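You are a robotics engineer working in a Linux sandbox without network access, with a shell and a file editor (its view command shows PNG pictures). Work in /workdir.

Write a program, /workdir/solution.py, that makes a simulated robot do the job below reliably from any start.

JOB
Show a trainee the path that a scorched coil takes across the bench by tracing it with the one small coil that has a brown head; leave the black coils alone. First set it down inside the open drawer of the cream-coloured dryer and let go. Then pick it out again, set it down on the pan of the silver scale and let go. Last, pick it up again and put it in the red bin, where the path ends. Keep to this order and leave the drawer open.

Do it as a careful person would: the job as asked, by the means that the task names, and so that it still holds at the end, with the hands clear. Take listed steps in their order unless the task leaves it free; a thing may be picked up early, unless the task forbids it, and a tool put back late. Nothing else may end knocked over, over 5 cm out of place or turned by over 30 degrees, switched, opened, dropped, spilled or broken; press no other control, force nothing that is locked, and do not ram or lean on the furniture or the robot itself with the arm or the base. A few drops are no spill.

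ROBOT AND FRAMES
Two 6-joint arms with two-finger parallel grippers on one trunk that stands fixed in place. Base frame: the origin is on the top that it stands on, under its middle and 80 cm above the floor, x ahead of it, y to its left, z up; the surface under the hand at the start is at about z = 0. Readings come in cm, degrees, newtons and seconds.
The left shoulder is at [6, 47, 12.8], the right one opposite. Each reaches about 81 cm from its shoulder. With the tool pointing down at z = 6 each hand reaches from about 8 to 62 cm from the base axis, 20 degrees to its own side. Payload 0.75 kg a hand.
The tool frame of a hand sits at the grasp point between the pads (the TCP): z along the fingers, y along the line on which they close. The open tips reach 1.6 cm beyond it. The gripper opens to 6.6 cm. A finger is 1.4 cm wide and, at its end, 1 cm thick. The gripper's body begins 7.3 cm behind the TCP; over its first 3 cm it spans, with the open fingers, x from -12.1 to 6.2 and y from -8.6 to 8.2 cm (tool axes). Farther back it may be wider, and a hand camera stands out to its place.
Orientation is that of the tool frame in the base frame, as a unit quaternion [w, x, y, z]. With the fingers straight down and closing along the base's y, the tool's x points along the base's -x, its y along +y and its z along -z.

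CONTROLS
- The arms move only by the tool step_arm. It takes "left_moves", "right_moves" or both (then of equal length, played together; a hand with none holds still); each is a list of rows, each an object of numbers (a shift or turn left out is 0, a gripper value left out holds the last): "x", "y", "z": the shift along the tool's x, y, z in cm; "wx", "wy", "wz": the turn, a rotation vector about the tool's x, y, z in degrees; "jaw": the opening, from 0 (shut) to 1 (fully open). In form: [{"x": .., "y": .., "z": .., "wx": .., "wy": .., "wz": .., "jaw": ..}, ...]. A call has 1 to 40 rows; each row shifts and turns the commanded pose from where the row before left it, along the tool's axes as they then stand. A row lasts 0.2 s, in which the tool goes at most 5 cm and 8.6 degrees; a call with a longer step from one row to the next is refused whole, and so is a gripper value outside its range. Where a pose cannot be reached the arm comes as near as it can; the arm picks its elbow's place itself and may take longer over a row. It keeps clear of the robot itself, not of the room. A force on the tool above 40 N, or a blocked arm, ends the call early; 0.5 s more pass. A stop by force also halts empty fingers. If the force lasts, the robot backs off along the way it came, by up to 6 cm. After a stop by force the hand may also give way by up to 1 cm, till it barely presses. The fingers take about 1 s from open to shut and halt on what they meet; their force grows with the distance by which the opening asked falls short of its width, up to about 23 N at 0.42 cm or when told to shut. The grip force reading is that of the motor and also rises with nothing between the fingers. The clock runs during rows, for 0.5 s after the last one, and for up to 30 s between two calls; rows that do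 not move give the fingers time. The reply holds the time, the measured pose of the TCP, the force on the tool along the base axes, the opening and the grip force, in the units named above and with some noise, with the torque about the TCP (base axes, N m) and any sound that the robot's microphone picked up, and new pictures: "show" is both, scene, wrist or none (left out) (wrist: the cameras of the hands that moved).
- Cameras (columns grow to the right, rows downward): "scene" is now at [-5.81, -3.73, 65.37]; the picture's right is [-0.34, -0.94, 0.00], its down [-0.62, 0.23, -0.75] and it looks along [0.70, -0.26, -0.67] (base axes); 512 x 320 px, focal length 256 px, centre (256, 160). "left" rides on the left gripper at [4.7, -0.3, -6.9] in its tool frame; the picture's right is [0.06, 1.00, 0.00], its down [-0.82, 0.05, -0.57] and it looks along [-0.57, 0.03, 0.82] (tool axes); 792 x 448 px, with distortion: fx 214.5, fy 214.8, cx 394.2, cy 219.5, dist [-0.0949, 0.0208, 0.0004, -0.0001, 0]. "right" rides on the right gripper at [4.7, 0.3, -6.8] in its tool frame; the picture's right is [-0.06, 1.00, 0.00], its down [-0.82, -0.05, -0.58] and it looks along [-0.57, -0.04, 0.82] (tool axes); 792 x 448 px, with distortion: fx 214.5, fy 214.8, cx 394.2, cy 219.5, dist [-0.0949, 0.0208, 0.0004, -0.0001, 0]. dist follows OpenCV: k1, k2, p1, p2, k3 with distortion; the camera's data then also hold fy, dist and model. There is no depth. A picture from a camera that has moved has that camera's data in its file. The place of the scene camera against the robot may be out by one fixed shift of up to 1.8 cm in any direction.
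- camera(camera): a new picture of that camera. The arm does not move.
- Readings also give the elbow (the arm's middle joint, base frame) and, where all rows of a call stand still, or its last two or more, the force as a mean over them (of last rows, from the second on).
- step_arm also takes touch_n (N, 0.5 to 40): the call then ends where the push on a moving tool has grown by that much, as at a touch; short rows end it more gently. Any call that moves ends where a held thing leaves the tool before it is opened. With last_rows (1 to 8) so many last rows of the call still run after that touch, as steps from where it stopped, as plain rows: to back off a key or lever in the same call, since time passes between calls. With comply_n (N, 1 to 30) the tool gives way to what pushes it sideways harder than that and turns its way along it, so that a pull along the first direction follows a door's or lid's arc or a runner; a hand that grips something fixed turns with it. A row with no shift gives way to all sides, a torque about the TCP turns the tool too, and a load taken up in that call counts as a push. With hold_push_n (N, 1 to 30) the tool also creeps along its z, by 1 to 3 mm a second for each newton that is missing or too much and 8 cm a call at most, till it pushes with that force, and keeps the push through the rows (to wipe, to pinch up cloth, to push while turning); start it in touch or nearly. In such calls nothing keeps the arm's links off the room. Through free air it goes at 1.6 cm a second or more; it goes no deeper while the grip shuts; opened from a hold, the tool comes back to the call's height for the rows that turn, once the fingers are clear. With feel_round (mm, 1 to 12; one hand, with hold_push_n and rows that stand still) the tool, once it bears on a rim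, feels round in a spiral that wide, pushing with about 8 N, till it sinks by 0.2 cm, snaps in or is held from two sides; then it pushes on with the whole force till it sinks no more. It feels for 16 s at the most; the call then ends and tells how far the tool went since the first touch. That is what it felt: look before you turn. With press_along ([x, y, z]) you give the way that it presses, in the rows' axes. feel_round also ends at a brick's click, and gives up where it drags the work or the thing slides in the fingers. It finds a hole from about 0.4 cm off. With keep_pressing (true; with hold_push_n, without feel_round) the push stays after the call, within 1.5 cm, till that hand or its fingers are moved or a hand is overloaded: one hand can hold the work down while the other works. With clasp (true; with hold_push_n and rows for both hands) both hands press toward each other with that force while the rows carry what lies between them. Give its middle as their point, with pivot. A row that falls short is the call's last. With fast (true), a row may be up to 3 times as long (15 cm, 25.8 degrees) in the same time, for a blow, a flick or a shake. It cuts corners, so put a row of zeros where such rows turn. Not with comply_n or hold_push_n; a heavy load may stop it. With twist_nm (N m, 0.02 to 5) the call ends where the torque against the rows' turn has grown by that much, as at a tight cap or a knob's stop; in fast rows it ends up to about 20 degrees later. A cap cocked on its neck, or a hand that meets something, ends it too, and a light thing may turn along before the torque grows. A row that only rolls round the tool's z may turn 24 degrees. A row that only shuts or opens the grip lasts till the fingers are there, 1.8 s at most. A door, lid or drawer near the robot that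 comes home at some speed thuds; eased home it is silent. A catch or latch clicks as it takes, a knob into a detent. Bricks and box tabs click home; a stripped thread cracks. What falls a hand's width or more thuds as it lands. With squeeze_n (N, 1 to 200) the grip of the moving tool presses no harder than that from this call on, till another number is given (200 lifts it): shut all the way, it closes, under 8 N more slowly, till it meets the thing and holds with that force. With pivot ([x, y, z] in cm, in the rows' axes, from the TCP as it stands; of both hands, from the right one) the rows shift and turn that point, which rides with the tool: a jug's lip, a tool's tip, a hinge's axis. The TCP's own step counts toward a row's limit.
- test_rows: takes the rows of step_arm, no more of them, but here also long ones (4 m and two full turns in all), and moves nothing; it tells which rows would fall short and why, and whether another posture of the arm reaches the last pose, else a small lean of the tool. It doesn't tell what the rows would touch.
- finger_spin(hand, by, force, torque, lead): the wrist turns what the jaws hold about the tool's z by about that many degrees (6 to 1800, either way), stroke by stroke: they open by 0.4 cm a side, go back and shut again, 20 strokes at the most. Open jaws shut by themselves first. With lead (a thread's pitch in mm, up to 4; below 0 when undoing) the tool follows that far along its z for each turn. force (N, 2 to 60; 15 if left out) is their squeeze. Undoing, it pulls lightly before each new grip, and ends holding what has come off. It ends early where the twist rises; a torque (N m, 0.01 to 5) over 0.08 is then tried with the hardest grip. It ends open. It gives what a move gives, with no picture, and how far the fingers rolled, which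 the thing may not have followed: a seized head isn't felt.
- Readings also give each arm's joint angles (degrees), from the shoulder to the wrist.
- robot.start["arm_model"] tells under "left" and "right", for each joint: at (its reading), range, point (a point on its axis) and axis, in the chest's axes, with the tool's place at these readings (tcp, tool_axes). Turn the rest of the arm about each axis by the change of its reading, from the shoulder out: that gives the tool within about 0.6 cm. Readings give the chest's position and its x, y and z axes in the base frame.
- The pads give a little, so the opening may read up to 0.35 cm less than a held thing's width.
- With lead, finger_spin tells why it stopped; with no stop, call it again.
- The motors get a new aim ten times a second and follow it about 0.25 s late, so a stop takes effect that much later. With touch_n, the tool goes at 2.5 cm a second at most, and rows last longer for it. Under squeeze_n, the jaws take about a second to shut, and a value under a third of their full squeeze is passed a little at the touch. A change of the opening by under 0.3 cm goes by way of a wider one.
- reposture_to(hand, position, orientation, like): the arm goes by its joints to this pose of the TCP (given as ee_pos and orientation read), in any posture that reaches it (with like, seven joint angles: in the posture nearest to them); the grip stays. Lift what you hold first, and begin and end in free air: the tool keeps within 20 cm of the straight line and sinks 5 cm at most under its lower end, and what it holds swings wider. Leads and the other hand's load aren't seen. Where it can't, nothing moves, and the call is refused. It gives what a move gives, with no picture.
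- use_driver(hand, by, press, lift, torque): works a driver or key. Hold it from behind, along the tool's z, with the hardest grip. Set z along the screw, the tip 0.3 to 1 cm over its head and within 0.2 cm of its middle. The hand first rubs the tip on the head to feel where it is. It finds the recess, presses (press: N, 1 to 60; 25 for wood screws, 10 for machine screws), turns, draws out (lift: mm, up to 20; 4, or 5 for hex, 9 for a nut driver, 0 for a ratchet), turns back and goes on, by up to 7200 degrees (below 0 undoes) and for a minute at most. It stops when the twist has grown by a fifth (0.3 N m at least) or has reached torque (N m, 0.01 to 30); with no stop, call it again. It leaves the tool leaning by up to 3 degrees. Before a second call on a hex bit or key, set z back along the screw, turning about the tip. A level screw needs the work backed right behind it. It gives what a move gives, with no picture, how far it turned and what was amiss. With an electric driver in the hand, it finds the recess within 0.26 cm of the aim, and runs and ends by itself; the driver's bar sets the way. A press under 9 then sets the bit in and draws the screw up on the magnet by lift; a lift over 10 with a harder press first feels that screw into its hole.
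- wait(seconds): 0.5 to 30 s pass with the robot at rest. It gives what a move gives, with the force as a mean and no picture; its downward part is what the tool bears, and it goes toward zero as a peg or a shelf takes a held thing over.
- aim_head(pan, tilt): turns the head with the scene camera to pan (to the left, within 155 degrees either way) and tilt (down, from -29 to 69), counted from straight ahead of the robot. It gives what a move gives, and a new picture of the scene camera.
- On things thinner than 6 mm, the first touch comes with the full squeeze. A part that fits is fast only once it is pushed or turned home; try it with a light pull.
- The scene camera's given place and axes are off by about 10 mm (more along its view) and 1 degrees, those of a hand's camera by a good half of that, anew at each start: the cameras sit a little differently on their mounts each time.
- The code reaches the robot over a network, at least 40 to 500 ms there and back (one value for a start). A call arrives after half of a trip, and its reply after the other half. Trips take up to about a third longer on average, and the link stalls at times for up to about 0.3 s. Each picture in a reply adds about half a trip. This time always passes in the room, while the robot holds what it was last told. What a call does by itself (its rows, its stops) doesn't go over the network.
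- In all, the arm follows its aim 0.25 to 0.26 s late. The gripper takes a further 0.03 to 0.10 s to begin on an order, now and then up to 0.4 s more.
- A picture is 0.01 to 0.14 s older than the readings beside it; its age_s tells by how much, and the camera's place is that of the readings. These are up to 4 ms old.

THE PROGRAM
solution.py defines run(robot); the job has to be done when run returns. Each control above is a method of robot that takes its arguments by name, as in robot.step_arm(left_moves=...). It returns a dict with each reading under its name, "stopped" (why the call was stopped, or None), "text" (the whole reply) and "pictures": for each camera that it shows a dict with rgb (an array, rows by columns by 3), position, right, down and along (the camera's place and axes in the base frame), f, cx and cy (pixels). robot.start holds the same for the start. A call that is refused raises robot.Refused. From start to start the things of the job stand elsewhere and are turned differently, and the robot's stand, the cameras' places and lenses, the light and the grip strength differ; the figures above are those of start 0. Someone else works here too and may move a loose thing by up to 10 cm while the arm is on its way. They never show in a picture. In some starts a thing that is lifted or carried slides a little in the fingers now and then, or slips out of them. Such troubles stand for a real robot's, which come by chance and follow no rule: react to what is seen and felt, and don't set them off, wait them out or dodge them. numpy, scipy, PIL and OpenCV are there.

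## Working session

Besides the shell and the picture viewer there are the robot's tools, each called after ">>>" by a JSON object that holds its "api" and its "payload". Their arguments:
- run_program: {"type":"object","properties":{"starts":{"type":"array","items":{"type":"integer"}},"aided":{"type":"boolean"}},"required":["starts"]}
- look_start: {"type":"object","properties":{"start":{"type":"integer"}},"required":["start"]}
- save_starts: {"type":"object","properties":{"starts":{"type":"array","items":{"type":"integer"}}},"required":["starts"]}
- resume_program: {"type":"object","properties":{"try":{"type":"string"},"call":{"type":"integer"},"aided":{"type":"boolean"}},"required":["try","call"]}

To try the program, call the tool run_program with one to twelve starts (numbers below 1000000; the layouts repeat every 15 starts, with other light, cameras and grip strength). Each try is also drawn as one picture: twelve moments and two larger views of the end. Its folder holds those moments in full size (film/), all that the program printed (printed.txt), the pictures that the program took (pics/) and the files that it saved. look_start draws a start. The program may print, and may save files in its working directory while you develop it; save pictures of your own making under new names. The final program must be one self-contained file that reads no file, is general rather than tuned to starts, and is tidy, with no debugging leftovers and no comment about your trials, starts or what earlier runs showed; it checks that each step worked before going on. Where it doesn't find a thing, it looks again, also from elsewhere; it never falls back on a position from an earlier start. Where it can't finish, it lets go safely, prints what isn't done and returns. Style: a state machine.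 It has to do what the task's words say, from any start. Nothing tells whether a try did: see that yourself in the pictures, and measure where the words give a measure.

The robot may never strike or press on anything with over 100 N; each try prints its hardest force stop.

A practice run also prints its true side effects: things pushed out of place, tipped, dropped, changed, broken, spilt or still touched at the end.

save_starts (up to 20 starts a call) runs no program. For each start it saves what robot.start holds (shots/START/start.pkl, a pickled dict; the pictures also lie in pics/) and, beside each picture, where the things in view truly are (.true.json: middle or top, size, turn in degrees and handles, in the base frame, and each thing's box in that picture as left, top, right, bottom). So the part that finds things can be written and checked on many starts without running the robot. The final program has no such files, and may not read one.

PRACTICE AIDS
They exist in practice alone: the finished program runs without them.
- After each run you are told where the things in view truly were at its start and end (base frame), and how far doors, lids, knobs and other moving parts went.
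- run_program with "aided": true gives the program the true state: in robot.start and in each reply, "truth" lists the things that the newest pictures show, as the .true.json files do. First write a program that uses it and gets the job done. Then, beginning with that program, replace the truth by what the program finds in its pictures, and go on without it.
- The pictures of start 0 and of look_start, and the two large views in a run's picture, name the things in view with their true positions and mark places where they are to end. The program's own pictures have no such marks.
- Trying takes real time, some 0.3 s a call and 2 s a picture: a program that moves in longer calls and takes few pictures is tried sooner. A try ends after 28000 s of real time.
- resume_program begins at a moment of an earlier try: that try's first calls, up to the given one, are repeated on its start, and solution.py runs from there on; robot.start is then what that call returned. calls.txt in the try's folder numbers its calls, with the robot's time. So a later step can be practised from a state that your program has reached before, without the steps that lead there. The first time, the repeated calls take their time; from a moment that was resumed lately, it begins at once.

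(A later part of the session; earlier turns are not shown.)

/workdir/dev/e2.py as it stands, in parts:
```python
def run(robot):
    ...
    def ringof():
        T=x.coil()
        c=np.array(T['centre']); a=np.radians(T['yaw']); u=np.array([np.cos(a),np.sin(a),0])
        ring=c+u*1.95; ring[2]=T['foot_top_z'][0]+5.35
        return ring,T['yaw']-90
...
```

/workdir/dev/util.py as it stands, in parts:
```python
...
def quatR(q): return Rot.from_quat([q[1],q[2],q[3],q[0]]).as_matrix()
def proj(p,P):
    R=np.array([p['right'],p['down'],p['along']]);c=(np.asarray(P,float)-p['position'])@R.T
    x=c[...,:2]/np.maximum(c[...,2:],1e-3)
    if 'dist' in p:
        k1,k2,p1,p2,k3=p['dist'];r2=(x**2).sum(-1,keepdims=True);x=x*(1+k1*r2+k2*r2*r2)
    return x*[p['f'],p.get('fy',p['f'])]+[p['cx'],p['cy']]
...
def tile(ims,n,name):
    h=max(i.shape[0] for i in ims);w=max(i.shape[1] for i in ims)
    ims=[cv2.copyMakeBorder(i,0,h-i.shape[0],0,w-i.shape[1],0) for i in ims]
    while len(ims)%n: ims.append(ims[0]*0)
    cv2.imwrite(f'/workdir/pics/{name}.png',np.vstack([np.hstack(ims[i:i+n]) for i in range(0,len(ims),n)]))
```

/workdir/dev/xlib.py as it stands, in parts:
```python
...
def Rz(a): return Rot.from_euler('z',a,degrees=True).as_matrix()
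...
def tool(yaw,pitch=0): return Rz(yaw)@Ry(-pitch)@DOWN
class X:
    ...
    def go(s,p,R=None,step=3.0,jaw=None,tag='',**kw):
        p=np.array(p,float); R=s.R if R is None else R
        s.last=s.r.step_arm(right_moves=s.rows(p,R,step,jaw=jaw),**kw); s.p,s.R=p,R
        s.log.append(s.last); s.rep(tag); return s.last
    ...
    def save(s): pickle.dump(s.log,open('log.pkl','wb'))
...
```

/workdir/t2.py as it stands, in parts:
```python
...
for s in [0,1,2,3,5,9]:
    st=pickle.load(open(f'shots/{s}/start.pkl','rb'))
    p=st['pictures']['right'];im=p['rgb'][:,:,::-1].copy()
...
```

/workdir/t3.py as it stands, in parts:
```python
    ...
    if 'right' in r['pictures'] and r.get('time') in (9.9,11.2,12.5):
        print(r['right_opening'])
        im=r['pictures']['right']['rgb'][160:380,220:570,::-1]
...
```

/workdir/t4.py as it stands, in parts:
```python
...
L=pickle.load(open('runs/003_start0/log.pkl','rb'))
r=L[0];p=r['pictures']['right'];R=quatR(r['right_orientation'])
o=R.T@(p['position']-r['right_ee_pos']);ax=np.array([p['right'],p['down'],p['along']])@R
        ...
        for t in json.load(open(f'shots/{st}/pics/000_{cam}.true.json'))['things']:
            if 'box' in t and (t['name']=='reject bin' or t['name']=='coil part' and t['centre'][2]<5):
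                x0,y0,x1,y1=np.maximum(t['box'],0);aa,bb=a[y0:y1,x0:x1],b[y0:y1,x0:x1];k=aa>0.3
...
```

```bash
cd /workdir; cat > dev/p1_core.py <<'E'
"""Trace the path of the brown-headed coil: dryer drawer, scale, red bin.

Lengths are in cm and angles in degrees, in the robot's base frame unless stated.
Things are found by fitting their known outlines to the edges in the pictures.
"""
from dataclasses import dataclass, replace

import cv2
import numpy as np
from scipy.spatial.transform import Rotation

X, Y, Z = np.eye(3)
RANDOM = np.random.default_rng(0)


# ---------------------------------------------------------------- geometry

def rotation(vector):
    """Matrices of rotation vectors, for any leading shape."""
    vector = np.asarray(vector, float)
    matrices = Rotation.from_rotvec(vector.reshape(-1, 3), degrees=True).as_matrix()
    return matrices.reshape(vector.shape + (3,))


def turn(axis, angle):
    return rotation(np.multiply.outer(angle, axis))


def rotation_vector(matrix):
    return Rotation.from_matrix(matrix).as_rotvec(degrees=True)


def heading(vector):
    return np.degrees(np.arctan2(vector[..., 1], vector[..., 0]))


def wrap(angle):
    return (angle + 180) % 360 - 180


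def length(vector):
    return np.linalg.norm(vector, axis=-1)


def grid(*ranges):
    return np.stack(np.meshgrid(*ranges, indexing="ij"), -1).reshape(-1, len(ranges))


@dataclass(frozen=True)
class Pose:
    """A frame, or a stack of frames; the columns of axes are its x, y and z."""
    origin: np.ndarray
    axes: np.ndarray

    def __matmul__(self, other):
        origin = self.origin + (self.axes @ other.origin[..., None])[..., 0]
        return Pose(origin, self.axes @ other.axes)

    def __getitem__(self, index):
        return Pose(self.origin[index], self.axes[index])

    def inverse(self):
        axes = self.axes.swapaxes(-1, -2)
        return Pose(-(axes @ self.origin[..., None])[..., 0], axes)

    def place(self, points):
        """Points of this frame in the outer frame."""
        points = np.asarray(points, float)
        origin = self.origin if points.ndim == 1 else self.origin[..., None, :]
        return points @ self.axes.swapaxes(-1, -2) + origin

    def local(self, points):
        return self.inverse().place(points)

    def moved(self, shift):
        return Pose(self.origin + shift, self.axes)

    def nudged(self, steps):
        """Shifted by steps[:3] and turned about its origin by steps[3:]."""
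        return Pose(self.origin + steps[..., :3], rotation(steps[..., 3:]) @ self.axes)


def level_pose(x, y, yaw):
    return Pose(np.stack([x, y, np.zeros_like(x)], -1), turn(Z, yaw))


def climb(score, start, spread, rounds, count=160):
    """Maximise score by an evolution strategy; spread is a square root of its covariance."""
    mean = np.asarray(start, float)
    for _ in range(rounds):
        trials = mean + RANDOM.standard_normal((count, len(mean))) @ spread.T
        trials[0] = mean
        best = trials[np.argsort(score(trials))[-count // 8:]]
        covariance = 0.75 * (best - mean).T @ (best - mean) / len(best) + 0.25 * spread @ spread.T
        spread = np.linalg.cholesky(covariance + 1e-10 * np.eye(len(mean)))
        mean = best.mean(0)
    return mean, spread


# ---------------------------------------------------------------- outlines
# An outline is an array with one row for each short piece of edge: its middle, its
# run, the normals of the two faces that meet there, the colour channel in which it
# shows, whether the inside is higher (1), lower (-1) or either (0) in that channel,
# and a weight. A piece counts where just one of its two faces looks at the camera.

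SHADE, BROWN, RED, GREEN = range(4)


def edge(start, end, front, back, channel, contrast, spacing, weight=1.0):
    start, end = np.asarray(start, float), np.asarray(end, float)
    count = max(1, round(length(end - start) / spacing))
    run = (end - start) / count
    return np.array([[*(start + (i + 0.5) * run), *run, *front, *back, channel, contrast, weight]
                     for i in range(count)])


def mark(corners, height, *look):
    """The rim of a figure on a top face; corners run anticlockwise."""
    corners = [(x, y, height) for x, y in corners]
    return np.vstack([edge(a, b, Z, 0 * Z, *look)
                      for a, b in zip(corners, corners[1:] + corners[:1])])


def prism(corners, low, high, *look):
    """The silhouette of an upright convex prism; corners run anticlockwise."""
    corners = np.array([(x, y, 0.0) for x, y in corners])
    ends = np.roll(corners, -1, 0)
    sides = np.cross(ends - corners, Z)
    pieces = []
    for a, b, side, before in zip(corners, ends, sides, np.roll(sides, 1, 0)):
        pieces += [edge(a + high * Z, b + high * Z, Z, side, *look),
                   edge(a + low * Z, b + low * Z, side, -Z, *look),
                   edge(a + low * Z, a + high * Z, before, side, *look)]
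    return np.vstack(pieces)


def rectangle(x0, x1, y0, y1, cut=0.0):
    """Corners of a rectangle, with each of them cut off if cut is given."""
    if not cut:
        return [(x0, y0), (x1, y0), (x1, y1), (x0, y1)]
    return [(x0 + cut, y0), (x1 - cut, y0), (x1, y0 + cut), (x1, y1 - cut),
            (x1 - cut, y1), (x0 + cut, y1), (x0, y1 - cut), (x0, y0 + cut)]


def oval(x, y, half_x, half_y, count=8):
    angles = np.arange(count) * 2 * np.pi / count
    return list(zip(x + half_x * np.cos(angles), y + half_y * np.sin(angles)))


def set_at(outline, pose):
    vectors = outline[:, :12].reshape(-1, 4, 3) @ pose.axes.T
    vectors[:, 0] += pose.origin
    return np.hstack([vectors.reshape(-1, 12), outline[:, 12:]])


# ---------------------------------------------------------------- pictures

class View:
    """A picture with its camera (x right, y down, z along the view)."""

    def __init__(self, picture):
        self.camera = Pose(np.array(picture["position"], float),
                           np.array([picture["right"], picture["down"], picture["along"]]).T)
        self.focal = np.array([picture["f"], picture.get("fy", picture["f"])], np.float32)
        self.centre = np.array([picture["cx"], picture["cy"]], np.float32) - 0.5
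        self.bend = [float(k) for k in picture.get("dist", (0, 0))[:2]]
        self.channels = self.split_colours(picture["rgb"])
        self.slopes = [self.slope(channel) for channel in self.channels]
        self.clear = np.ones(picture["rgb"].shape[:2], np.float32)

    @staticmethod
    def split_colours(rgb):
        light = np.log(rgb.astype(np.float32) + 6)
        redder, greener = light[..., 0] - light[..., 1], light[..., 1] - light[..., 2]
        grey = (rgb.mean(-1) > 60) & (np.abs(redder) < 0.3) & (np.abs(greener) < 0.3)
        redder -= np.median(redder[grey])
        greener -= np.median(greener[grey])
        brown = np.clip(np.minimum(redder, 2.2 * greener), 0, 0.5)
        brown *= np.clip((1.0 - redder) / 0.2, 0, 1)
        red = np.clip(redder - np.maximum(greener, 0) - 0.15, 0, 0.6)
        green = np.clip(np.minimum(-redder, greener) - 0.1, 0, 0.4)
        return [np.log(rgb.max(-1).astype(np.float32) + 12), brown, red, green]

    @staticmethod
    def slope(channel):
        soft = cv2.GaussianBlur(channel, (0, 0), 0.6)
        return np.dstack([cv2.Scharr(soft, -1, 1, 0), cv2.Scharr(soft, -1, 0, 1)]) / 32

    def pixel(self, seen):
        """Pixels of points given in the camera's frame."""
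        flat = np.clip(seen[..., :2] / np.maximum(seen[..., 2:], 0.1), -4, 4)
        square = flat[..., :1] ** 2 + flat[..., 1:] ** 2
        return flat * (1 + square * (self.bend[0] + square * self.bend[1])) * self.focal + self.centre

    def project(self, points):
        return self.pixel(self.camera.local(points))

    def ray(self, pixels):
        """Directions through pixels, scaled to unit depth."""
        bent = flat = (np.asarray(pixels, float) - self.centre) / self.focal
        for _ in range(12):
            square = (flat ** 2).sum(-1, keepdims=True)
            flat = bent / (1 + square * (self.bend[0] + square * self.bend[1]))
        return np.concatenate([flat, np.ones_like(flat[..., :1])], -1) @ self.camera.axes.T

    def at_height(self, pixel, height):
        ray = self.ray(pixel)
        return self.camera.origin + ray * (height - self.camera.origin[2]) / min(ray[2], -1e-3)

    def match(self, outline, poses, slack=0.0, unseen=0.3):
        """How well the picture's edges follow the outline at each of a stack of poses.

        The result runs up to 1. Edges may lie slack pixels off; parts that are hidden
        or outside the picture count as unseen.
        """
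        seen = self.camera.inverse() @ poses
        eye = seen.inverse().origin
        middle, run, front, back = outline[:, :12].reshape(-1, 4, 3).swapaxes(0, 1)
        side = ((eye @ front.T > (front * middle).sum(1)).astype(np.float32)
                - (eye @ back.T > (back * middle).sum(1)))
        start = self.pixel(seen.place(middle - run / 2).astype(np.float32))
        end = self.pixel(seen.place(middle + run / 2).astype(np.float32))
        pixels, along = (start + end) / 2, end - start
        size = np.hypot(along[..., 0], along[..., 1]) + 1e-6
        inward = np.dstack([along[..., 1], -along[..., 0]]) * (side / size)[..., None]
        weight = np.minimum(size, 12) * np.abs(side) * outline[:, 14]
        strength = np.full(size.shape, -1.0, np.float32)
        for channel in np.unique(outline[:, 12]).astype(int):
            rows = outline[:, 12] == channel
            normal, contrast = inward[:, rows], outline[rows, 13].astype(np.float32)
            for offset in np.linspace(-slack, slack, 1 + 2 * int(np.ceil(slack / 1.5))):
                slope = sample(self.slopes[channel], pixels[:, rows] + float(offset) * normal)
                across = slope[..., 0] * normal[..., 0] + slope[..., 1] * normal[..., 1]
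                astray = slope[..., 0] * normal[..., 1] - slope[..., 1] * normal[..., 0]
                rise = np.maximum(across * contrast, np.abs(across) * (1 - 0.85 * np.abs(contrast)))
                value = (rise - 0.7 * np.abs(astray)) / (np.abs(across) + np.abs(astray) + 0.04)
                strength[:, rows] = np.maximum(strength[:, rows], value)
        clear = sample(self.clear, pixels)
        return (weight * (clear * strength + (1 - clear) * unseen)).sum(1) / (weight.sum(1) + 1e-6)


def sample(image, pixels):
    return cv2.remap(image, np.ascontiguousarray(pixels, np.float32), None, cv2.INTER_LINEAR)


def fit(views, outline, pose, doubt, slacks=(3, 1.5, 0), rounds=7):
    """Refine a pose within its doubt (along and about x, y, z); return it and its match."""
    doubt = np.asarray(doubt, float)

    def match(steps, slack):
        poses = pose.nudged(steps * doubt)
        return np.mean([view.match(outline, poses, slack) for view in views], 0)

    best, spread = np.zeros(6), np.eye(6)
    for slack in slacks:
        best, spread = climb(lambda steps: match(steps, slack) - 0.004 * (steps ** 2).sum(1),
                             best, spread, rounds if slack else 2 * rounds)
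        spread = 1.3 * spread
    return pose.nudged(best * doubt), float(match(best[None], 0)[0])
E
cat > dev/vis.py <<'E'
from util import *
def draw(view,rgb,outline,pose,k=1,im=None,col=(0,255,255)):
    if im is None: im=cv2.resize(np.ascontiguousarray(rgb[:,:,::-1]),None,fx=k,fy=k,interpolation=cv2.INTER_CUBIC)
    eye=pose.local(view.camera.origin)
    m,r,f,b=outline[:,:12].reshape(-1,4,3).swapaxes(0,1)
    v=(((eye-m)*f).sum(1)>0)!=(((eye-m)*b).sum(1)>0)
    a=(view.project(pose.place(m-r*.3))+.5)*k-.5;e=(view.project(pose.place(m+r*.3))+.5)*k-.5
    for p,q in zip(a[v],e[v]):
        if np.abs(p).max()<1e4: cv2.line(im,tuple(np.int32(p*16)),tuple(np.int32(q*16)),col,1,cv2.LINE_AA,4)
    return im
def crop(view,im,point,r,k,size=None):
    c=(view.project(point)+.5)*k
    o=cv2.getRectSubPix(im,(int(2*r*k),int(2*r*k)),(float(c[0]),float(c[1])))
    return o if size is None else cv2.resize(o,(size,size),interpolation=cv2.INTER_AREA)
def label(im,t):
    cv2.putText(im,t,(3,13),0,0.42,(0,0,0),3);cv2.putText(im,t,(3,13),0,0.42,(0,255,255),1);return im
E
cat > t5.py <<'E'
import sys,time;sys.path.insert(0,'dev')
from vis import *
from p1_core import *
from util import tile
# finger calibration over all starts
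def finger(v):
    A=np.array([v[0],0.03,1.6]);B=np.array([-v[0],0.03,1.6]);C=np.array([v[1],v[2],-2]);D=np.array([v[3],v[4],-2])
    return A,B,C,D
def fingers(op,v=(0.48,.83,2.63,-1.83,.4)):
    out=[]
    for s in(-1,1):
        A,B,C,D=[(P+[0,op/2,0])*[1,s,1] for P in finger(v)]
        C=A+(C-A)*0.7
        for a,b,w in((C,A,1),(A,B,3),(B,D,1)):
            if s>0: a,b=a,b
            else: a,b=b,a
            out.append(edge(a,b,X-Z,0*Z,SHADE,-1,0.25,w))
    return np.vstack(out)
ims=[];allr=[]
for s in range(14):
  S=pickle.load(open(f'shots/{s}/start.pkl','rb'))
  for h in('right',):
    p=S['pictures'][h];v=View(p);tcp=Pose(np.array(S[h+'_ee_pos']),quatR(S[h+'_orientation']))
    o=fingers(S[h+'_opening']);t=time.time()
    po,m=fit([v],o,tcp,[.5,.5,.7,.5,.5,.7],slacks=(9,4.5,1.5,0))
    cam=po.inverse()@v.camera;nom=tcp.inverse()@v.camera
    d=cam.origin-nom.origin;allr.append(d)
    print(s,h,d,rotation_vector(cam.axes@nom.axes.T),round(m,2),round(time.time()-t,2))
    ims.append(label(draw(v,p['rgb'],o,po)[130:330,200:600],f'{s} {m:.2f}'))
print(np.mean(allr,0),np.std(allr,0))
tile(ims,4,'m1')
E
python3 t5.py
```

```text
0 right [ 0.09  0.42 -1.17] [ 0.44 -0.29  1.77] 0.65 0.32
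1 right [-0.34 -0.77 -0.28] [-0.33  0.67  0.53] 0.59 0.41
2 right [-0.39 -0.17  0.77] [0.02 0.51 0.42] 0.7 0.36
3 right [ 0.53  0.69 -0.  ] [ 0.11  0.65 -0.11] 0.79 0.3
4 right [-0.41 -0.49 -0.07] [ 0.22 -0.05 -0.46] 0.65 0.35
5 right [ 0.07  0.23 -0.47] [0.56 0.48 0.33] 0.7 0.41
6 right [-0.49  0.28  0.61] [0.6  0.4  0.05] 0.69 0.37
7 right [-0.68  0.24 -1.02] [0.02 0.76 0.13] 0.72 0.39
8 right [-0.48  0.07 -0.48] [-0.5   0.55  0.17] 0.74 0.26
9 right [ 0.12  0.28 -0.16] [-0.09  0.29  0.26] 0.71 0.35
10 right [-0.91  0.18  0.11] [ 0.04  1.19 -0.09] 0.71 0.41
11 right [-0.25  0.28 -1.05] [-0.07  0.58  0.17] 0.77 0.37
12 right [-0.63  0.19  0.31] [ 0.3  -0.13  1.14] 0.63 0.31
13 right [0.17 0.11 0.08] [0.29 0.68 0.09] 0.69 0.38
[-0.26  0.11 -0.2 ] [0.39 0.36 0.57]
```

View /workdir/pics/m1.png

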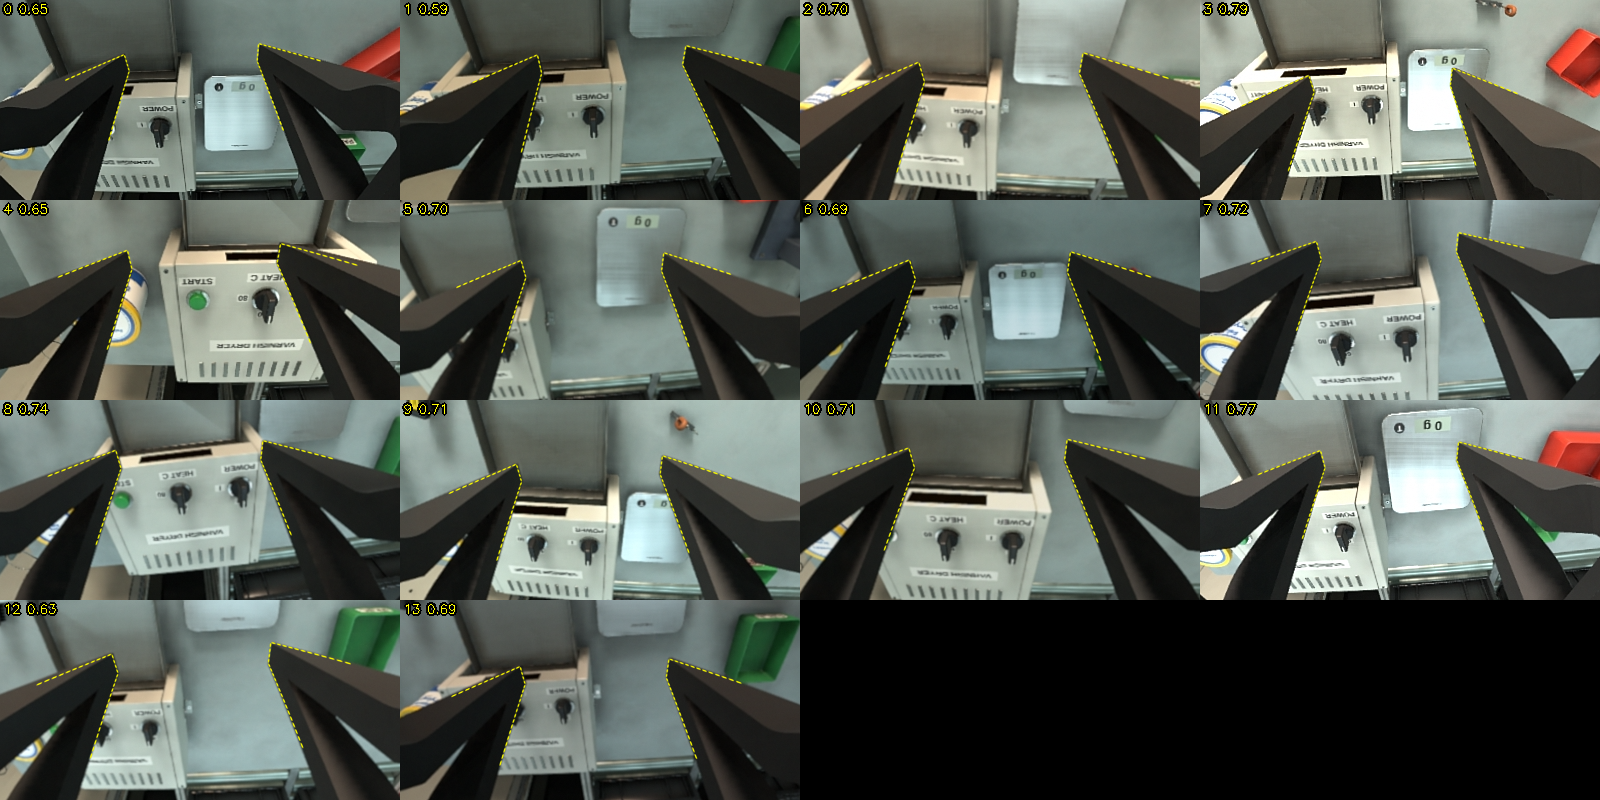

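```bash
cd /workdir; cat > dev/dims.py <<'E'
import sys,time;sys.path.insert(0,'/workdir/dev')
from vis import *
from p1_core import *
from util import tile
def finger(v):
    return np.array([v['a'],v['g'],1.6]),np.array([-v['a'],v['g'],1.6]),np.array([v['cx'],v['cy'],-1]),np.array([v['dx'],v['dy'],-2])
FD=dict(a=.48,g=.03,cx=.73,cy=1.9,dx=-1.83,dy=.4)
def fingers(v,op):
    out=[]
    for s in(-1,1):
        A,B,C,D=[(P+[0,op/2,0])*[1,s,1] for P in finger(v)]
        for a,b,w in((C,A,1),(A,B,3),(B,D,1)):
            if s<0: a,b=b,a
            out.append(edge(a,b,X-Z,0*Z,SHADE,-1,0.25,w))
    return np.vstack(out)
def hide(view,tcp,op):
    m=np.ones(view.clear.shape,np.uint8)
    for s in(-1,1):
        P=np.array([[-2.6,.3,-5],[-1.83,.25,-2],[-.5,-.1,1.7],[.6,-.1,1.7],[.95,2.6,-2],[2.4,.9,-4.3],[2.5,9,-4.4],[0,9,-6.5]])
        P=(P+[0,op/2,0])*[1,s,1];P=np.vstack([np.linspace(a,b,6) for a,b in zip(P,P[1:])])
        q=view.project(tcp.place(P));q=np.vstack([q,[[q[-1,0],2000],[q[0,0],2000]]])
        cv2.fillPoly(m,[np.int32(q)],0)
    m[400:]=0
    view.clear=cv2.erode(m,np.ones((5,5))).astype(np.float32)
DD=dict(x0=8.5,x1=30,w=12,kr=1.5,px0=-9.5,px1=-8.7,pw=12,pz=9,ww=10,wz=5.5,hx=-12.9,hw=5.1,hr=.5,hz=6.8,ww0=4.5,wz0=10.8,wz1=13,fw=9.8,fx1=9.2)
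def dryer(d,sp=2.):
    top=mark(rectangle(d['x0'],d['x1'],-d['w'],d['w']),14,SHADE,0,sp)
    knobs=[mark(oval(13,y,d['kr'],d['kr'],6),14.3,SHADE,-1,sp,1.5) for y in(0,8.5)]
    button=mark(oval(13,-8.5,1.2,1.2,6),14.6,GREEN,1,sp,1.5)
    plate=mark(rectangle(d['px0'],d['px1'],-d['pw'],d['pw']),d['pz'],SHADE,0,sp,.6)
    walls=[edge((d['px1'],s*d['ww'],d['wz']),(d['x0'],s*d['ww'],d['wz']),Z,0*Z,SHADE,0,sp) for s in(-1,1)]
    floor=[edge((-7,s*d['fw'],3),(8,s*d['fw'],3),-s*Y,0*Z,SHADE,0,sp) for s in(-1,1)]
    handle=mark(rectangle(d['hx']-d['hr'],d['hx']+d['hr'],-d['hw'],d['hw']),d['hz'],SHADE,-1,sp,1.5)
    face=Pose(np.array([d['x0'],0,0]),np.array([-Y,Z,-X]).T)
    window=set_at(mark(rectangle(-d['ww0'],d['ww0'],d['wz0'],d['wz1']),0,SHADE,-1,sp,1.5),face)
    return np.vstack([top,*knobs,button,plate,*walls,*floor,handle,window])
SD=dict(x0=-12.7,x1=9.1,w=8.4,cut=1.2,lx0=-11.5,lx1=-9.3,ly0=-3.1,ly1=2.7,br=.9)
def scale(d,sp=1.5):
    return np.vstack([mark(rectangle(d['x0'],d['x1'],-d['w'],d['w'],d['cut']),1.8,SHADE,0,sp),
        mark(rectangle(d['lx0'],d['lx1'],d['ly0'],d['ly1']),1.8,SHADE,0,sp,.7),mark(oval(-10.4,-5.5,d['br'],d['br'],6),2,SHADE,-1,sp,3)])
BD=dict(l=7,w=5,h=5,cut=.3)
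def binm(d,sp=1.5): return prism(rectangle(-d['w'],d['w'],-d['l'],d['l'],d['cut']),0,d['h'],RED,1,sp)
CD=dict(l=2.3,w=.35,h=1.3,rx=1.95,rt=.28,rw=.85,rh=1.35)
def coil(d):
    bar=prism(rectangle(-d['l'],d['l'],-d['w'],d['w']),0,d['h'],SHADE,-1,.45)
    ring=prism(oval(0,0,d['rw'],d['rh'],12),-d['rt'],d['rt'],BROWN,1,.6)
    return np.vstack([bar,set_at(ring,Pose(np.array([d['rx'],0,6.7-d['rh']]),np.array([Y,Z,X]).T))])
def tp(t,name,dyaw=0):
    for x in t:
        if x['name']==name and (name!='coil part' or x['centre'][1]<25):
            c=x.get('centre',x.get('top'));z=x['foot_top_z'][0] if name=='coil part' else 0
            return Pose(np.array([c[0],c[1],z]),turn(Z,x['yaw']+dyaw))
def refine(build,d,items,doubt,step,iters=3,frozen=()):
    """items: [view,pose]; alternate pose fits and coordinate search on the dimensions"""
    for it in range(iters):
        ms=[]
        for x in items:
            x[1],m=fit([x[0]],build(d,*x[3:]),x[1],np.array(doubt)*(1 if it==0 else .4),slacks=(4.5,1.5,0) if it==0 else (1,0));ms.append(m)
        def tot(dd):
            o=None if len(items[0])>3 else build(dd)
            return np.mean([x[0].match(build(dd,*x[3:]) if o is None else o,Pose(x[1].origin[None],x[1].axes[None]))[0] for x in items])
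        for k in d:
            if k in frozen: continue
            c=d[k]+np.linspace(-1,1,9)*step*(1 if it<iters-1 else .4);d[k]=round(float(c[np.argmax([tot({**d,k:v}) for v in c])]),3)
        print(it,np.array(ms),round(tot(d),3))
    print(d);return d
def wrist_view(r,mount,h='right'):
    v=View(r['pictures'][h]);tcp=Pose(np.array(r[h+'_ee_pos']),quatR(r[h+'_orientation']))
    v.camera=tcp@mount;hide(v,tcp,r[h+'_opening']);return v
def mount_of(S,h='right'):
    v=View(S['pictures'][h]);tcp=Pose(np.array(S[h+'_ee_pos']),quatR(S[h+'_orientation']))
    po,m=fit([v],fingers(FD,S[h+'_opening']),tcp,[.5,.5,.7,.5,.5,.7],slacks=(9,4.5,1.5,0),rounds=9)
    return po.inverse()@v.camera
E
cat > t6.py <<'E'
import sys;sys.path.insert(0,'dev')
from dims import *
items=[];noms=[]
for s in range(14):
    S=pickle.load(open(f'shots/{s}/start.pkl','rb'));v=View(S['pictures']['right']);tcp=Pose(np.array(S['right_ee_pos']),quatR(S['right_orientation']))
    items.append([v,v.camera@mount_of(S).inverse(),tcp,S['right_opening']])
L=pickle.load(open('runs/003_start0/log.pkl','rb'));m0=mount_of(L[0])
for r in L:
    if r.get('time') in(9.9,11.2):
        v=View(r['pictures']['right']);items.append([v,v.camera@m0.inverse(),Pose(np.array(r['right_ee_pos']),quatR(r['right_orientation'])),r['right_opening']])
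refine(fingers,FD,items,[.2,.2,.3,.5,.5,.5],.12,5,frozen=('g',))
D=np.array([np.r_[(x[1].inverse()@x[0].camera).origin-(x[2].inverse()@x[0].camera).origin,rotation_vector(x[1].axes.T@x[2].axes)] for x in items]);print(D,D[:14].mean(0))
E
python3 t6.py
```

```text
0 [0.62 0.68 0.7  0.77 0.69 0.7  0.7  0.71 0.77 0.71 0.69 0.76 0.7  0.7  0.8  0.8 ] 0.727
1 [0.6  0.68 0.69 0.79 0.73 0.72 0.71 0.74 0.78 0.74 0.68 0.76 0.71 0.71 0.81 0.82] 0.731
2 [0.61 0.68 0.7  0.79 0.73 0.72 0.71 0.74 0.78 0.74 0.69 0.76 0.71 0.71 0.81 0.82] 0.732
3 [0.61 0.68 0.7  0.79 0.73 0.72 0.71 0.74 0.78 0.74 0.69 0.76 0.71 0.71 0.81 0.82] 0.733
4 [0.61 0.68 0.7  0.79 0.73 0.72 0.72 0.74 0.78 0.74 0.69 0.77 0.72 0.71 0.82 0.82] 0.734
{'a': 0.48, 'g': 0.03, 'cx': 0.772, 'cy': 1.9, 'dx': -1.86, 'dy': 0.4}
[[-0.18  0.46 -1.13  0.53  1.56  2.31]
 [-0.29 -0.76 -0.41 -0.05  0.66  0.61]
 [-0.46 -0.02  0.79  0.72  1.15  0.99]
 [ 0.5   0.69 -0.16 -0.09  1.27  0.14]
 [-0.69 -0.53 -0.19 -0.29  1.95 -0.06]
 [-0.08  0.26 -0.56  0.86  1.79  0.27]
 [-0.54  0.14  0.55 -0.18  1.04 -0.28]
 [-0.83  0.56 -1.04  1.63  1.77  0.81]
 [-0.54  0.09 -0.61 -0.25  1.27 -0.01]
 [ 0.01  0.26 -0.27 -0.27  1.26  0.21]
 [-0.75  0.44  0.24  0.71  0.23  1.7 ]
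 [-0.16  0.39 -1.04  0.28  0.01  0.57]
 [-0.75  0.18  0.12  0.73  0.87  0.49]
 [ 0.12  0.17  0.07  0.62  0.99  0.32]
 [-0.02  0.24 -1.25  0.17  0.37  0.69]
 [ 0.01  0.23 -1.12  0.08  0.31  0.86]] [-0.33  0.17 -0.26  0.35  1.13  0.58]
```

```bash
cd /workdir; cat > dev/e4.py <<'E'
def run(robot):
    x=X(robot); x.rep=lambda tag='':None
    def head(p,t):
        x.last=robot.aim_head(pan=p,tilt=t); x.log.append(x.last)
    th=lambda n:[t for t in robot.start['truth'] if t['name']==n and t.get('centre',[0,0])[1]<25][0]
    D,S,B,T=[th(n) for n in('dryer drawer tray','parts scale pan','reject bin','coil part')]
    az=lambda p:np.degrees(np.arctan2(p[1]+47,p[0]-6))
    try:
        x.go([31,-47,32],tool(0,0),show='wrist')
        head(-35,55); head(0,55)
        yd=D['top'][1]
        for yaw,pitch,xx,z in[(0,0,33,24),(0,0,33,16),(0,20,31,24),(0,40,27,24),(50,0,33,24),(100,0,35,24),(160,0,38,25),(60,0,33,24),(-50,0,33,24),(-100,0,35,24),(-150,0,38,25),(-60,0,33,24),(0,0,33,24)]:
            x.go([xx,yd,z],tool(yaw,pitch),show='wrist' if yaw not in(60,-60) else 'none')
        s=np.array(S['top']);a=az(s);u=Rz(a)[:,0]
        x.go(s-u*9+[0,0,22],tool(a,10),show='wrist')
        x.go(s-u*6+[0,0,18],tool(a,25),show='wrist')
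        s=np.array(B['centre']);a=az(s);u=Rz(a)[:,0]
        x.go(s-u*12+[0,0,20],tool(a,25),show='wrist')
        x.go(s-u*7+[0,0,14],tool(a,40),show='wrist')
        c=np.array(T['centre']); ring=c+Rz(T['yaw'])[:,0]*1.95; ring[2]=5.35
        yaw=az(c)+(T['yaw']-90-az(c)+90)%180-90
        x.go(ring+[0,0,18],tool(az(c),0),show='wrist')
        x.go(ring+[0,0,12],tool(yaw,0),show='wrist')
        x.go(ring+[0,0,7],tool(yaw,0),jaw=.6,show='wrist')
        x.go(ring+[0,0,4],tool(yaw,0),show='wrist')
        x.go(ring+[0,0,4],tool(yaw,20),show='wrist')
        x.go(ring+[0,0,14],tool(yaw,0))
    finally: x.save()
E
cat dev/xlib.py dev/e4.py > solution.py
```

```text
(no output)
```

>>> {"api": "run_program", "payload": {"starts": [3,5,7,9,11], "aided": true}}

```text
start 3: the program ran to its end; ended at 64 s after 26 calls; force stops 0; side effects: none; picture: runs/006_start3/film.png
truly, at the start (base frame, cm): coil part middle [36.3, -18.9, 3.4], turned 80.0 degrees; dryer drawer tray top [35.0, -49.0, 3.0], turned -90.0 degrees; parts scale pan top [57.7, -25.5, 1.8], turned -90.0 degrees; reject bin middle [49.0, 5.6, 2.5], turned 151.0 degrees; coil part middle [38.4, 48.8, 14.2], turned -92.0 degrees; coil part middle [47.2, 48.6, 14.2], turned -91.0 degrees; coil part middle [47.1, 42.5, 14.2], turned -91.0 degrees; coil part middle [47.3, 54.7, 14.2], turned -91.0 degrees; coil part middle [29.5, 42.9, 14.2], turned -91.0 degrees; coil part middle [38.2, 36.6, 14.2], turned -91.0 degrees; coil part middle [29.7, 55.0, 14.2], turned -91.0 degrees; coil part middle [38.7, 61.0, 14.2], turned -91.0 degrees; rework tray middle [45.0, 48.5, 6.0], turned -91.0 degrees; coil part middle [47.0, 36.5, 14.2], turned -91.0 degrees; coil part middle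 [47.4, 60.9, 14.2], turned -91.0 degrees; coil part middle [29.8, 61.2, 14.2], turned -90.0 degrees
truly, at the end (base frame, cm): coil part middle [36.3, -18.9, 3.4], turned 80.0 degrees; dryer drawer tray top [35.0, -49.0, 3.0], turned -90.0 degrees; parts scale pan top [57.7, -25.5, 1.8], turned -90.0 degrees; reject bin middle [49.0, 5.6, 2.5], turned 151.0 degrees; coil part middle [38.4, 48.8, 14.2], turned -92.0 degrees; coil part middle [47.2, 48.6, 14.2], turned -91.0 degrees; coil part middle [47.1, 42.5, 14.2], turned -91.0 degrees; coil part middle [47.3, 54.7, 14.2], turned -91.0 degrees; coil part middle [29.5, 42.9, 14.2], turned -91.0 degrees; coil part middle [38.2, 36.6, 14.2], turned -91.0 degrees; coil part middle [29.7, 55.0, 14.2], turned -91.0 degrees; coil part middle [38.7, 61.0, 14.2], turned -91.0 degrees; rework tray middle [45.0, 48.5, 6.0], turned -91.0 degrees; coil part middle [47.0, 36.5, 14.2], turned -91.0 degrees; coil part middle [47.4, 60.9, 14.2], turned -91.0 degrees; coil part middle [29.8, 61.2, 14.2], turned -90.0 degrees
truly, parts that move: dryer heat switch turns from 0 (shut) to 90 (open) degrees: 0 at the start, 0 to 0 on the way, 0 at the end; dryer drawer slides from 0 (shut) to 160 (open) mm: 160 at the start, 160 to 160 on the way, 160 at the end; dryer power switch turns from 0 (shut) to 90 (open) degrees: 0 at the start, 0 to 0 on the way, 0 at the end

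start 5: the program ran to its end; ended at 52 s after 26 calls; force stops 0; side effects: none; picture: runs/006_start5/film.png
truly, at the start (base frame, cm): coil part middle [21.5, -35.3, 3.4], turned 46.0 degrees; dryer drawer tray top [35.0, -54.0, 3.0], turned -90.0 degrees; parts scale pan top [41.8, -20.7, 1.8], turned -90.0 degrees; reject bin middle [19.7, -0.9, 2.5], turned -83.0 degrees; coil part middle [29.7, 50.1, 14.2], turned -91.0 degrees; coil part middle [29.8, 56.2, 14.2], turned -90.0 degrees; coil part middle [38.4, 43.8, 14.2], turned -92.0 degrees; coil part middle [29.5, 37.9, 14.2], turned -91.0 degrees; coil part middle [38.6, 56.0, 14.2], turned -91.0 degrees; coil part middle [47.3, 49.7, 14.2], turned -91.0 degrees; coil part middle [47.2, 43.6, 14.2], turned -91.0 degrees; coil part middle [38.2, 31.6, 14.2], turned -91.0 degrees; coil part middle [47.4, 55.9, 14.2], turned -91.0 degrees; coil part middle [47.1, 37.6, 14.2], turned -91.0 degrees; coil part middle [38.4, 69.0, 14.2], turned -90.0 degrees; rework tray middle [45.0, 43.5, 6.0], turned -91.0 degrees
truly, at the end (base frame, cm): coil part middle [21.5, -35.3, 3.4], turned 46.0 degrees; dryer drawer tray top [35.0, -54.0, 3.0], turned -90.0 degrees; parts scale pan top [41.8, -20.7, 1.8], turned -90.0 degrees; reject bin middle [19.7, -0.9, 2.5], turned -83.0 degrees; coil part middle [29.7, 50.1, 14.2], turned -91.0 degrees; parts scale tare button middle [31.4, -26.2, 1.9], slid to -0.0 (shut 0.0, open 0.2); coil part middle [29.8, 56.2, 14.2], turned -90.0 degrees; coil part middle [38.4, 43.8, 14.2], turned -92.0 degrees; coil part middle [29.5, 37.9, 14.2], turned -91.0 degrees; coil part middle [38.6, 56.0, 14.2], turned -91.0 degrees; coil part middle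 [47.3, 49.7, 14.2], turned -91.0 degrees; coil part middle [47.2, 43.6, 14.2], turned -91.0 degrees; coil part middle [38.2, 31.6, 14.2], turned -91.0 degrees; dryer drawer middle [30.5, -54.0, 4.9], slid to 16.0 (shut 0.0, open 16.0); coil part middle [47.4, 55.9, 14.2], turned -91.0 degrees; coil part middle [47.1, 37.6, 14.2], turned -91.0 degrees
truly, parts that move: dryer power switch turns from 0 (shut) to 90 (open) degrees: 0 at the start, 0 to 0 on the way, 0 at the end; dryer heat switch turns from 0 (shut) to 90 (open) degrees: 0 at the start, 0 to 0 on the way, 0 at the end; dryer drawer slides from 0 (shut) to 160 (open) mm: 160 at the start, 160 to 160 on the way, 160 at the end; dryer start button slides from 0 (shut) to 4 (open) mm: -0 at the start, -0 to -0 on the way, -0 at the end; parts scale tare button slides from 0 (shut) to 2 (open) mm: -0 at the start, -0 to -0 on the way, -0 at the end; press lever turns from 0 (shut) to 65 (open) degrees: -0 at the start, -0 to -0 on the way, -0 at the end; press ram slides from 0 (shut) to 31 (open) mm: -0 at the start, -0 to -0 on the way, -0 at the end

start 7: the program ran to its end; ended at 59 s after 26 calls; force stops 0; side effects: none; picture: runs/006_start7/film.png
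truly, at the start (base frame, cm): coil part middle [7.4, -22.2, 3.4], turned 150.0 degrees; dryer drawer tray top [35.0, -49.0, 3.0], turned -90.0 degrees; parts scale pan top [41.8, -17.7, 1.8], turned -90.0 degrees; reject bin middle [36.5, 1.5, 2.5], turned -44.0 degrees; coil part middle [38.4, 48.8, 14.2], turned -92.0 degrees; coil part middle [47.2, 48.6, 14.2], turned -91.0 degrees; coil part middle [47.1, 42.5, 14.2], turned -91.0 degrees; coil part middle [47.3, 54.7, 14.2], turned -91.0 degrees; coil part middle [29.5, 42.9, 14.2], turned -91.0 degrees; coil part middle [38.2, 36.6, 14.2], turned -91.0 degrees; coil part middle [29.7, 55.0, 14.2], turned -91.0 degrees; coil part middle [38.7, 61.0, 14.2], turned -91.0 degrees; coil part middle [47.0, 36.5, 14.2], turned -91.0 degrees; dryer power switch middle [48.0, -40.5, 15.6], turned to 0.0 degrees (shut 0.0, open 90.0); rework tray middle [45.0, 48.5, 6.0], turned -91.0 degrees; coil part middle [29.8, 61.2, 14.2], turned -90.0 degrees
truly, at the end (base frame, cm): coil part middle [7.4, -22.2, 3.4], turned 150.0 degrees; dryer drawer tray top [35.0, -49.0, 3.0], turned -90.0 degrees; parts scale pan top [41.8, -17.7, 1.8], turned -90.0 degrees; reject bin middle [36.5, 1.5, 2.5], turned -44.0 degrees; coil part middle [38.4, 48.8, 14.2], turned -92.0 degrees; coil part middle [47.2, 48.6, 14.2], turned -91.0 degrees; coil part middle [47.1, 42.5, 14.2], turned -91.0 degrees; coil part middle [47.3, 54.7, 14.2], turned -91.0 degrees; coil part middle [29.5, 42.9, 14.2], turned -91.0 degrees; coil part middle [38.2, 36.6, 14.2], turned -91.0 degrees; coil part middle [29.7, 55.0, 14.2], turned -91.0 degrees; coil part middle [38.7, 61.0, 14.2], turned -91.0 degrees; coil part middle [47.0, 36.5,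 14.2], turned -91.0 degrees; coil part middle [47.4, 60.9, 14.2], turned -91.0 degrees; rework tray middle [45.0, 48.5, 6.0], turned -91.0 degrees; coil part middle [29.8, 61.2, 14.2], turned -90.0 degrees
truly, parts that move: dryer power switch turns from 0 (shut) to 90 (open) degrees: 0 at the start, 0 to 0 on the way, 0 at the end; dryer heat switch turns from 0 (shut) to 90 (open) degrees: 0 at the start, 0 to 0 on the way, 0 at the end; dryer drawer slides from 0 (shut) to 160 (open) mm: 160 at the start, 160 to 160 on the way, 160 at the end; dryer start button slides from 0 (shut) to 4 (open) mm: -0 at the start, -0 to -0 on the way, -0 at the end; parts scale tare button slides from 0 (shut) to 2 (open) mm: -0 at the start, -0 to -0 on the way, -0 at the end

start 9: the program ran to its end; ended at 52 s after 26 calls; force stops 0; side effects: none; picture: runs/006_start9/film.png
truly, at the start (base frame, cm): coil part middle [32.3, -26.1, 3.4], turned -121.0 degrees; dryer drawer tray top [35.0, -49.0, 3.0], turned -90.0 degrees; parts scale pan top [59.5, -25.5, 1.8], turned -90.0 degrees; reject bin middle [56.8, 3.7, 2.5], turned -172.0 degrees; coil part middle [38.4, 48.8, 14.2], turned -92.0 degrees; coil part middle [47.2, 48.6, 14.2], turned -91.0 degrees; coil part middle [47.1, 42.5, 14.2], turned -91.0 degrees; coil part middle [47.3, 54.7, 14.2], turned -91.0 degrees; coil part middle [38.2, 36.6, 14.2], turned -91.0 degrees; coil part middle [29.5, 42.9, 14.2], turned -91.0 degrees; coil part middle [29.7, 55.0, 14.2], turned -91.0 degrees; coil part middle [47.0, 36.5, 14.2], turned -91.0 degrees; coil part middle [38.7, 61.0, 14.2], turned -91.0 degrees; coil part middle [47.4, 60.9, 14.2], turned -91.0 degrees; coil part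 middle [29.8, 61.2, 14.2], turned -90.0 degrees; rework tray middle [45.0, 48.5, 6.0], turned -91.0 degrees
truly, at the end (base frame, cm): coil part middle [32.3, -26.1, 3.4], turned -121.0 degrees; dryer drawer tray top [35.0, -49.0, 3.0], turned -90.0 degrees; parts scale pan top [59.5, -25.5, 1.8], turned -90.0 degrees; reject bin middle [56.8, 3.7, 2.5], turned -172.0 degrees; coil part middle [38.4, 48.8, 14.2], turned -92.0 degrees; coil part middle [47.2, 48.6, 14.2], turned -91.0 degrees; coil part middle [47.1, 42.5, 14.2], turned -91.0 degrees; coil part middle [47.3, 54.7, 14.2], turned -91.0 degrees; coil part middle [38.2, 36.6, 14.2], turned -91.0 degrees; coil part middle [29.5, 42.9, 14.2], turned -91.0 degrees; coil part middle [29.7, 55.0, 14.2], turned -91.0 degrees; dryer power switch middle [48.0, -40.5, 15.6], turned to 0.0 degrees (shut 0.0, open 90.0); coil part middle [47.0, 36.5, 14.2], turned -91.0 degrees; coil part middle [38.7, 61.0, 14.2], turned -91.0 degrees; coil part middle [47.4, 60.9, 14.2], turned -91.0 degrees; coil part middle [29.8, 61.2, 14.2], turned -90.0 degrees
truly, parts that move: dryer heat switch turns from 0 (shut) to 90 (open) degrees: 0 at the start, 0 to 0 on the way, 0 at the end; dryer power switch turns from 0 (shut) to 90 (open) degrees: 0 at the start, 0 to 0 on the way, 0 at the end; dryer start button slides from 0 (shut) to 4 (open) mm: -0 at the start, -0 to -0 on the way, -0 at the end; dryer drawer slides from 0 (shut) to 160 (open) mm: 160 at the start, 160 to 160 on the way, 160 at the end; parts scale tare button slides from 0 (shut) to 2 (open) mm: -0 at the start, -0 to -0 on the way, -0 at the end

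start 11: the program ran to its end; ended at 62 s after 26 calls; force stops 0; side effects: none; picture: runs/006_start11/film.png
truly, at the start (base frame, cm): coil part middle [26.4, -32.9, 3.4], turned -75.0 degrees; dryer drawer tray top [35.0, -54.0, 3.0], turned -90.0 degrees; parts scale pan top [48.3, -30.5, 1.8], turned -90.0 degrees; reject bin middle [46.8, -1.6, 2.5], turned 174.0 degrees; coil part middle [38.4, 43.8, 14.2], turned -92.0 degrees; coil part middle [47.3, 49.7, 14.2], turned -91.0 degrees; coil part middle [38.7, 56.0, 14.2], turned -91.0 degrees; coil part middle [47.2, 43.6, 14.2], turned -91.0 degrees; coil part middle [29.7, 50.0, 14.2], turned -91.0 degrees; coil part middle [47.4, 55.9, 14.2], turned -91.0 degrees; coil part middle [47.1, 37.5, 14.2], turned -91.0 degrees; coil part middle [29.8, 56.2, 14.2], turned -90.0 degrees; coil part middle [29.5, 37.9, 14.2], turned -91.0 degrees; tenth test probe middle [38.4, 69.0, 28.0], slid to -0.0 (shut 0.0, open 0.6); coil part middle [38.2, 31.6, 14.2], turned -91.0 degrees; rework tray middle [45.0, 43.5, 6.0], turned -91.0 degrees
truly, at the end (base frame, cm): coil part middle [26.4, -32.9, 3.4], turned -75.0 degrees; dryer drawer tray top [35.0, -54.0, 3.0], turned -90.0 degrees; parts scale pan top [48.3, -30.5, 1.8], turned -90.0 degrees; reject bin middle [46.8, -1.6, 2.5], turned 174.0 degrees; coil part middle [38.4, 43.8, 14.2], turned -92.0 degrees; coil part middle [47.3, 49.7, 14.2], turned -91.0 degrees; coil part middle [38.7, 56.0, 14.2], turned -91.0 degrees; coil part middle [47.2, 43.6, 14.2], turned -91.0 degrees; coil part middle [29.7, 50.0, 14.2], turned -91.0 degrees; coil part middle [47.4, 55.9, 14.2], turned -91.0 degrees; coil part middle [47.1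, 37.5, 14.2], turned -91.0 degrees; coil part middle [29.8, 56.2, 14.2], turned -90.0 degrees; coil part middle [29.5, 37.9, 14.2], turned -91.0 degrees; parts scale tare button middle [37.9, -36.0, 1.9], slid to -0.0 (shut 0.0, open 0.2); tenth test probe middle [38.4, 69.0, 28.0], slid to -0.0 (shut 0.0, open 0.6); coil part middle [38.2, 31.6, 14.2], turned -91.0 degrees
truly, parts that move: tenth test probe slides from 0 (shut) to 6 (open) mm: -0 at the start, -0 to -0 on the way, -0 at the end; dryer heat switch turns from 0 (shut) to 90 (open) degrees: 0 at the start, 0 to 0 on the way, 0 at the end; dryer power switch turns from 0 (shut) to 90 (open) degrees: 0 at the start, 0 to 0 on the way, 0 at the end; dryer drawer slides from 0 (shut) to 160 (open) mm: 160 at the start, 160 to 160 on the way, 160 at the end; dryer start button slides from 0 (shut) to 4 (open) mm: -0 at the start, -0 to -0 on the way, -0 at the end; parts scale tare button slides from 0 (shut) to 2 (open) mm: -0 at the start, -0 to -0 on the way, -0 at the end; press lever turns from 0 (shut) to 65 (open) degrees: -0 at the start, -0 to -0 on the way, -0 at the end
```

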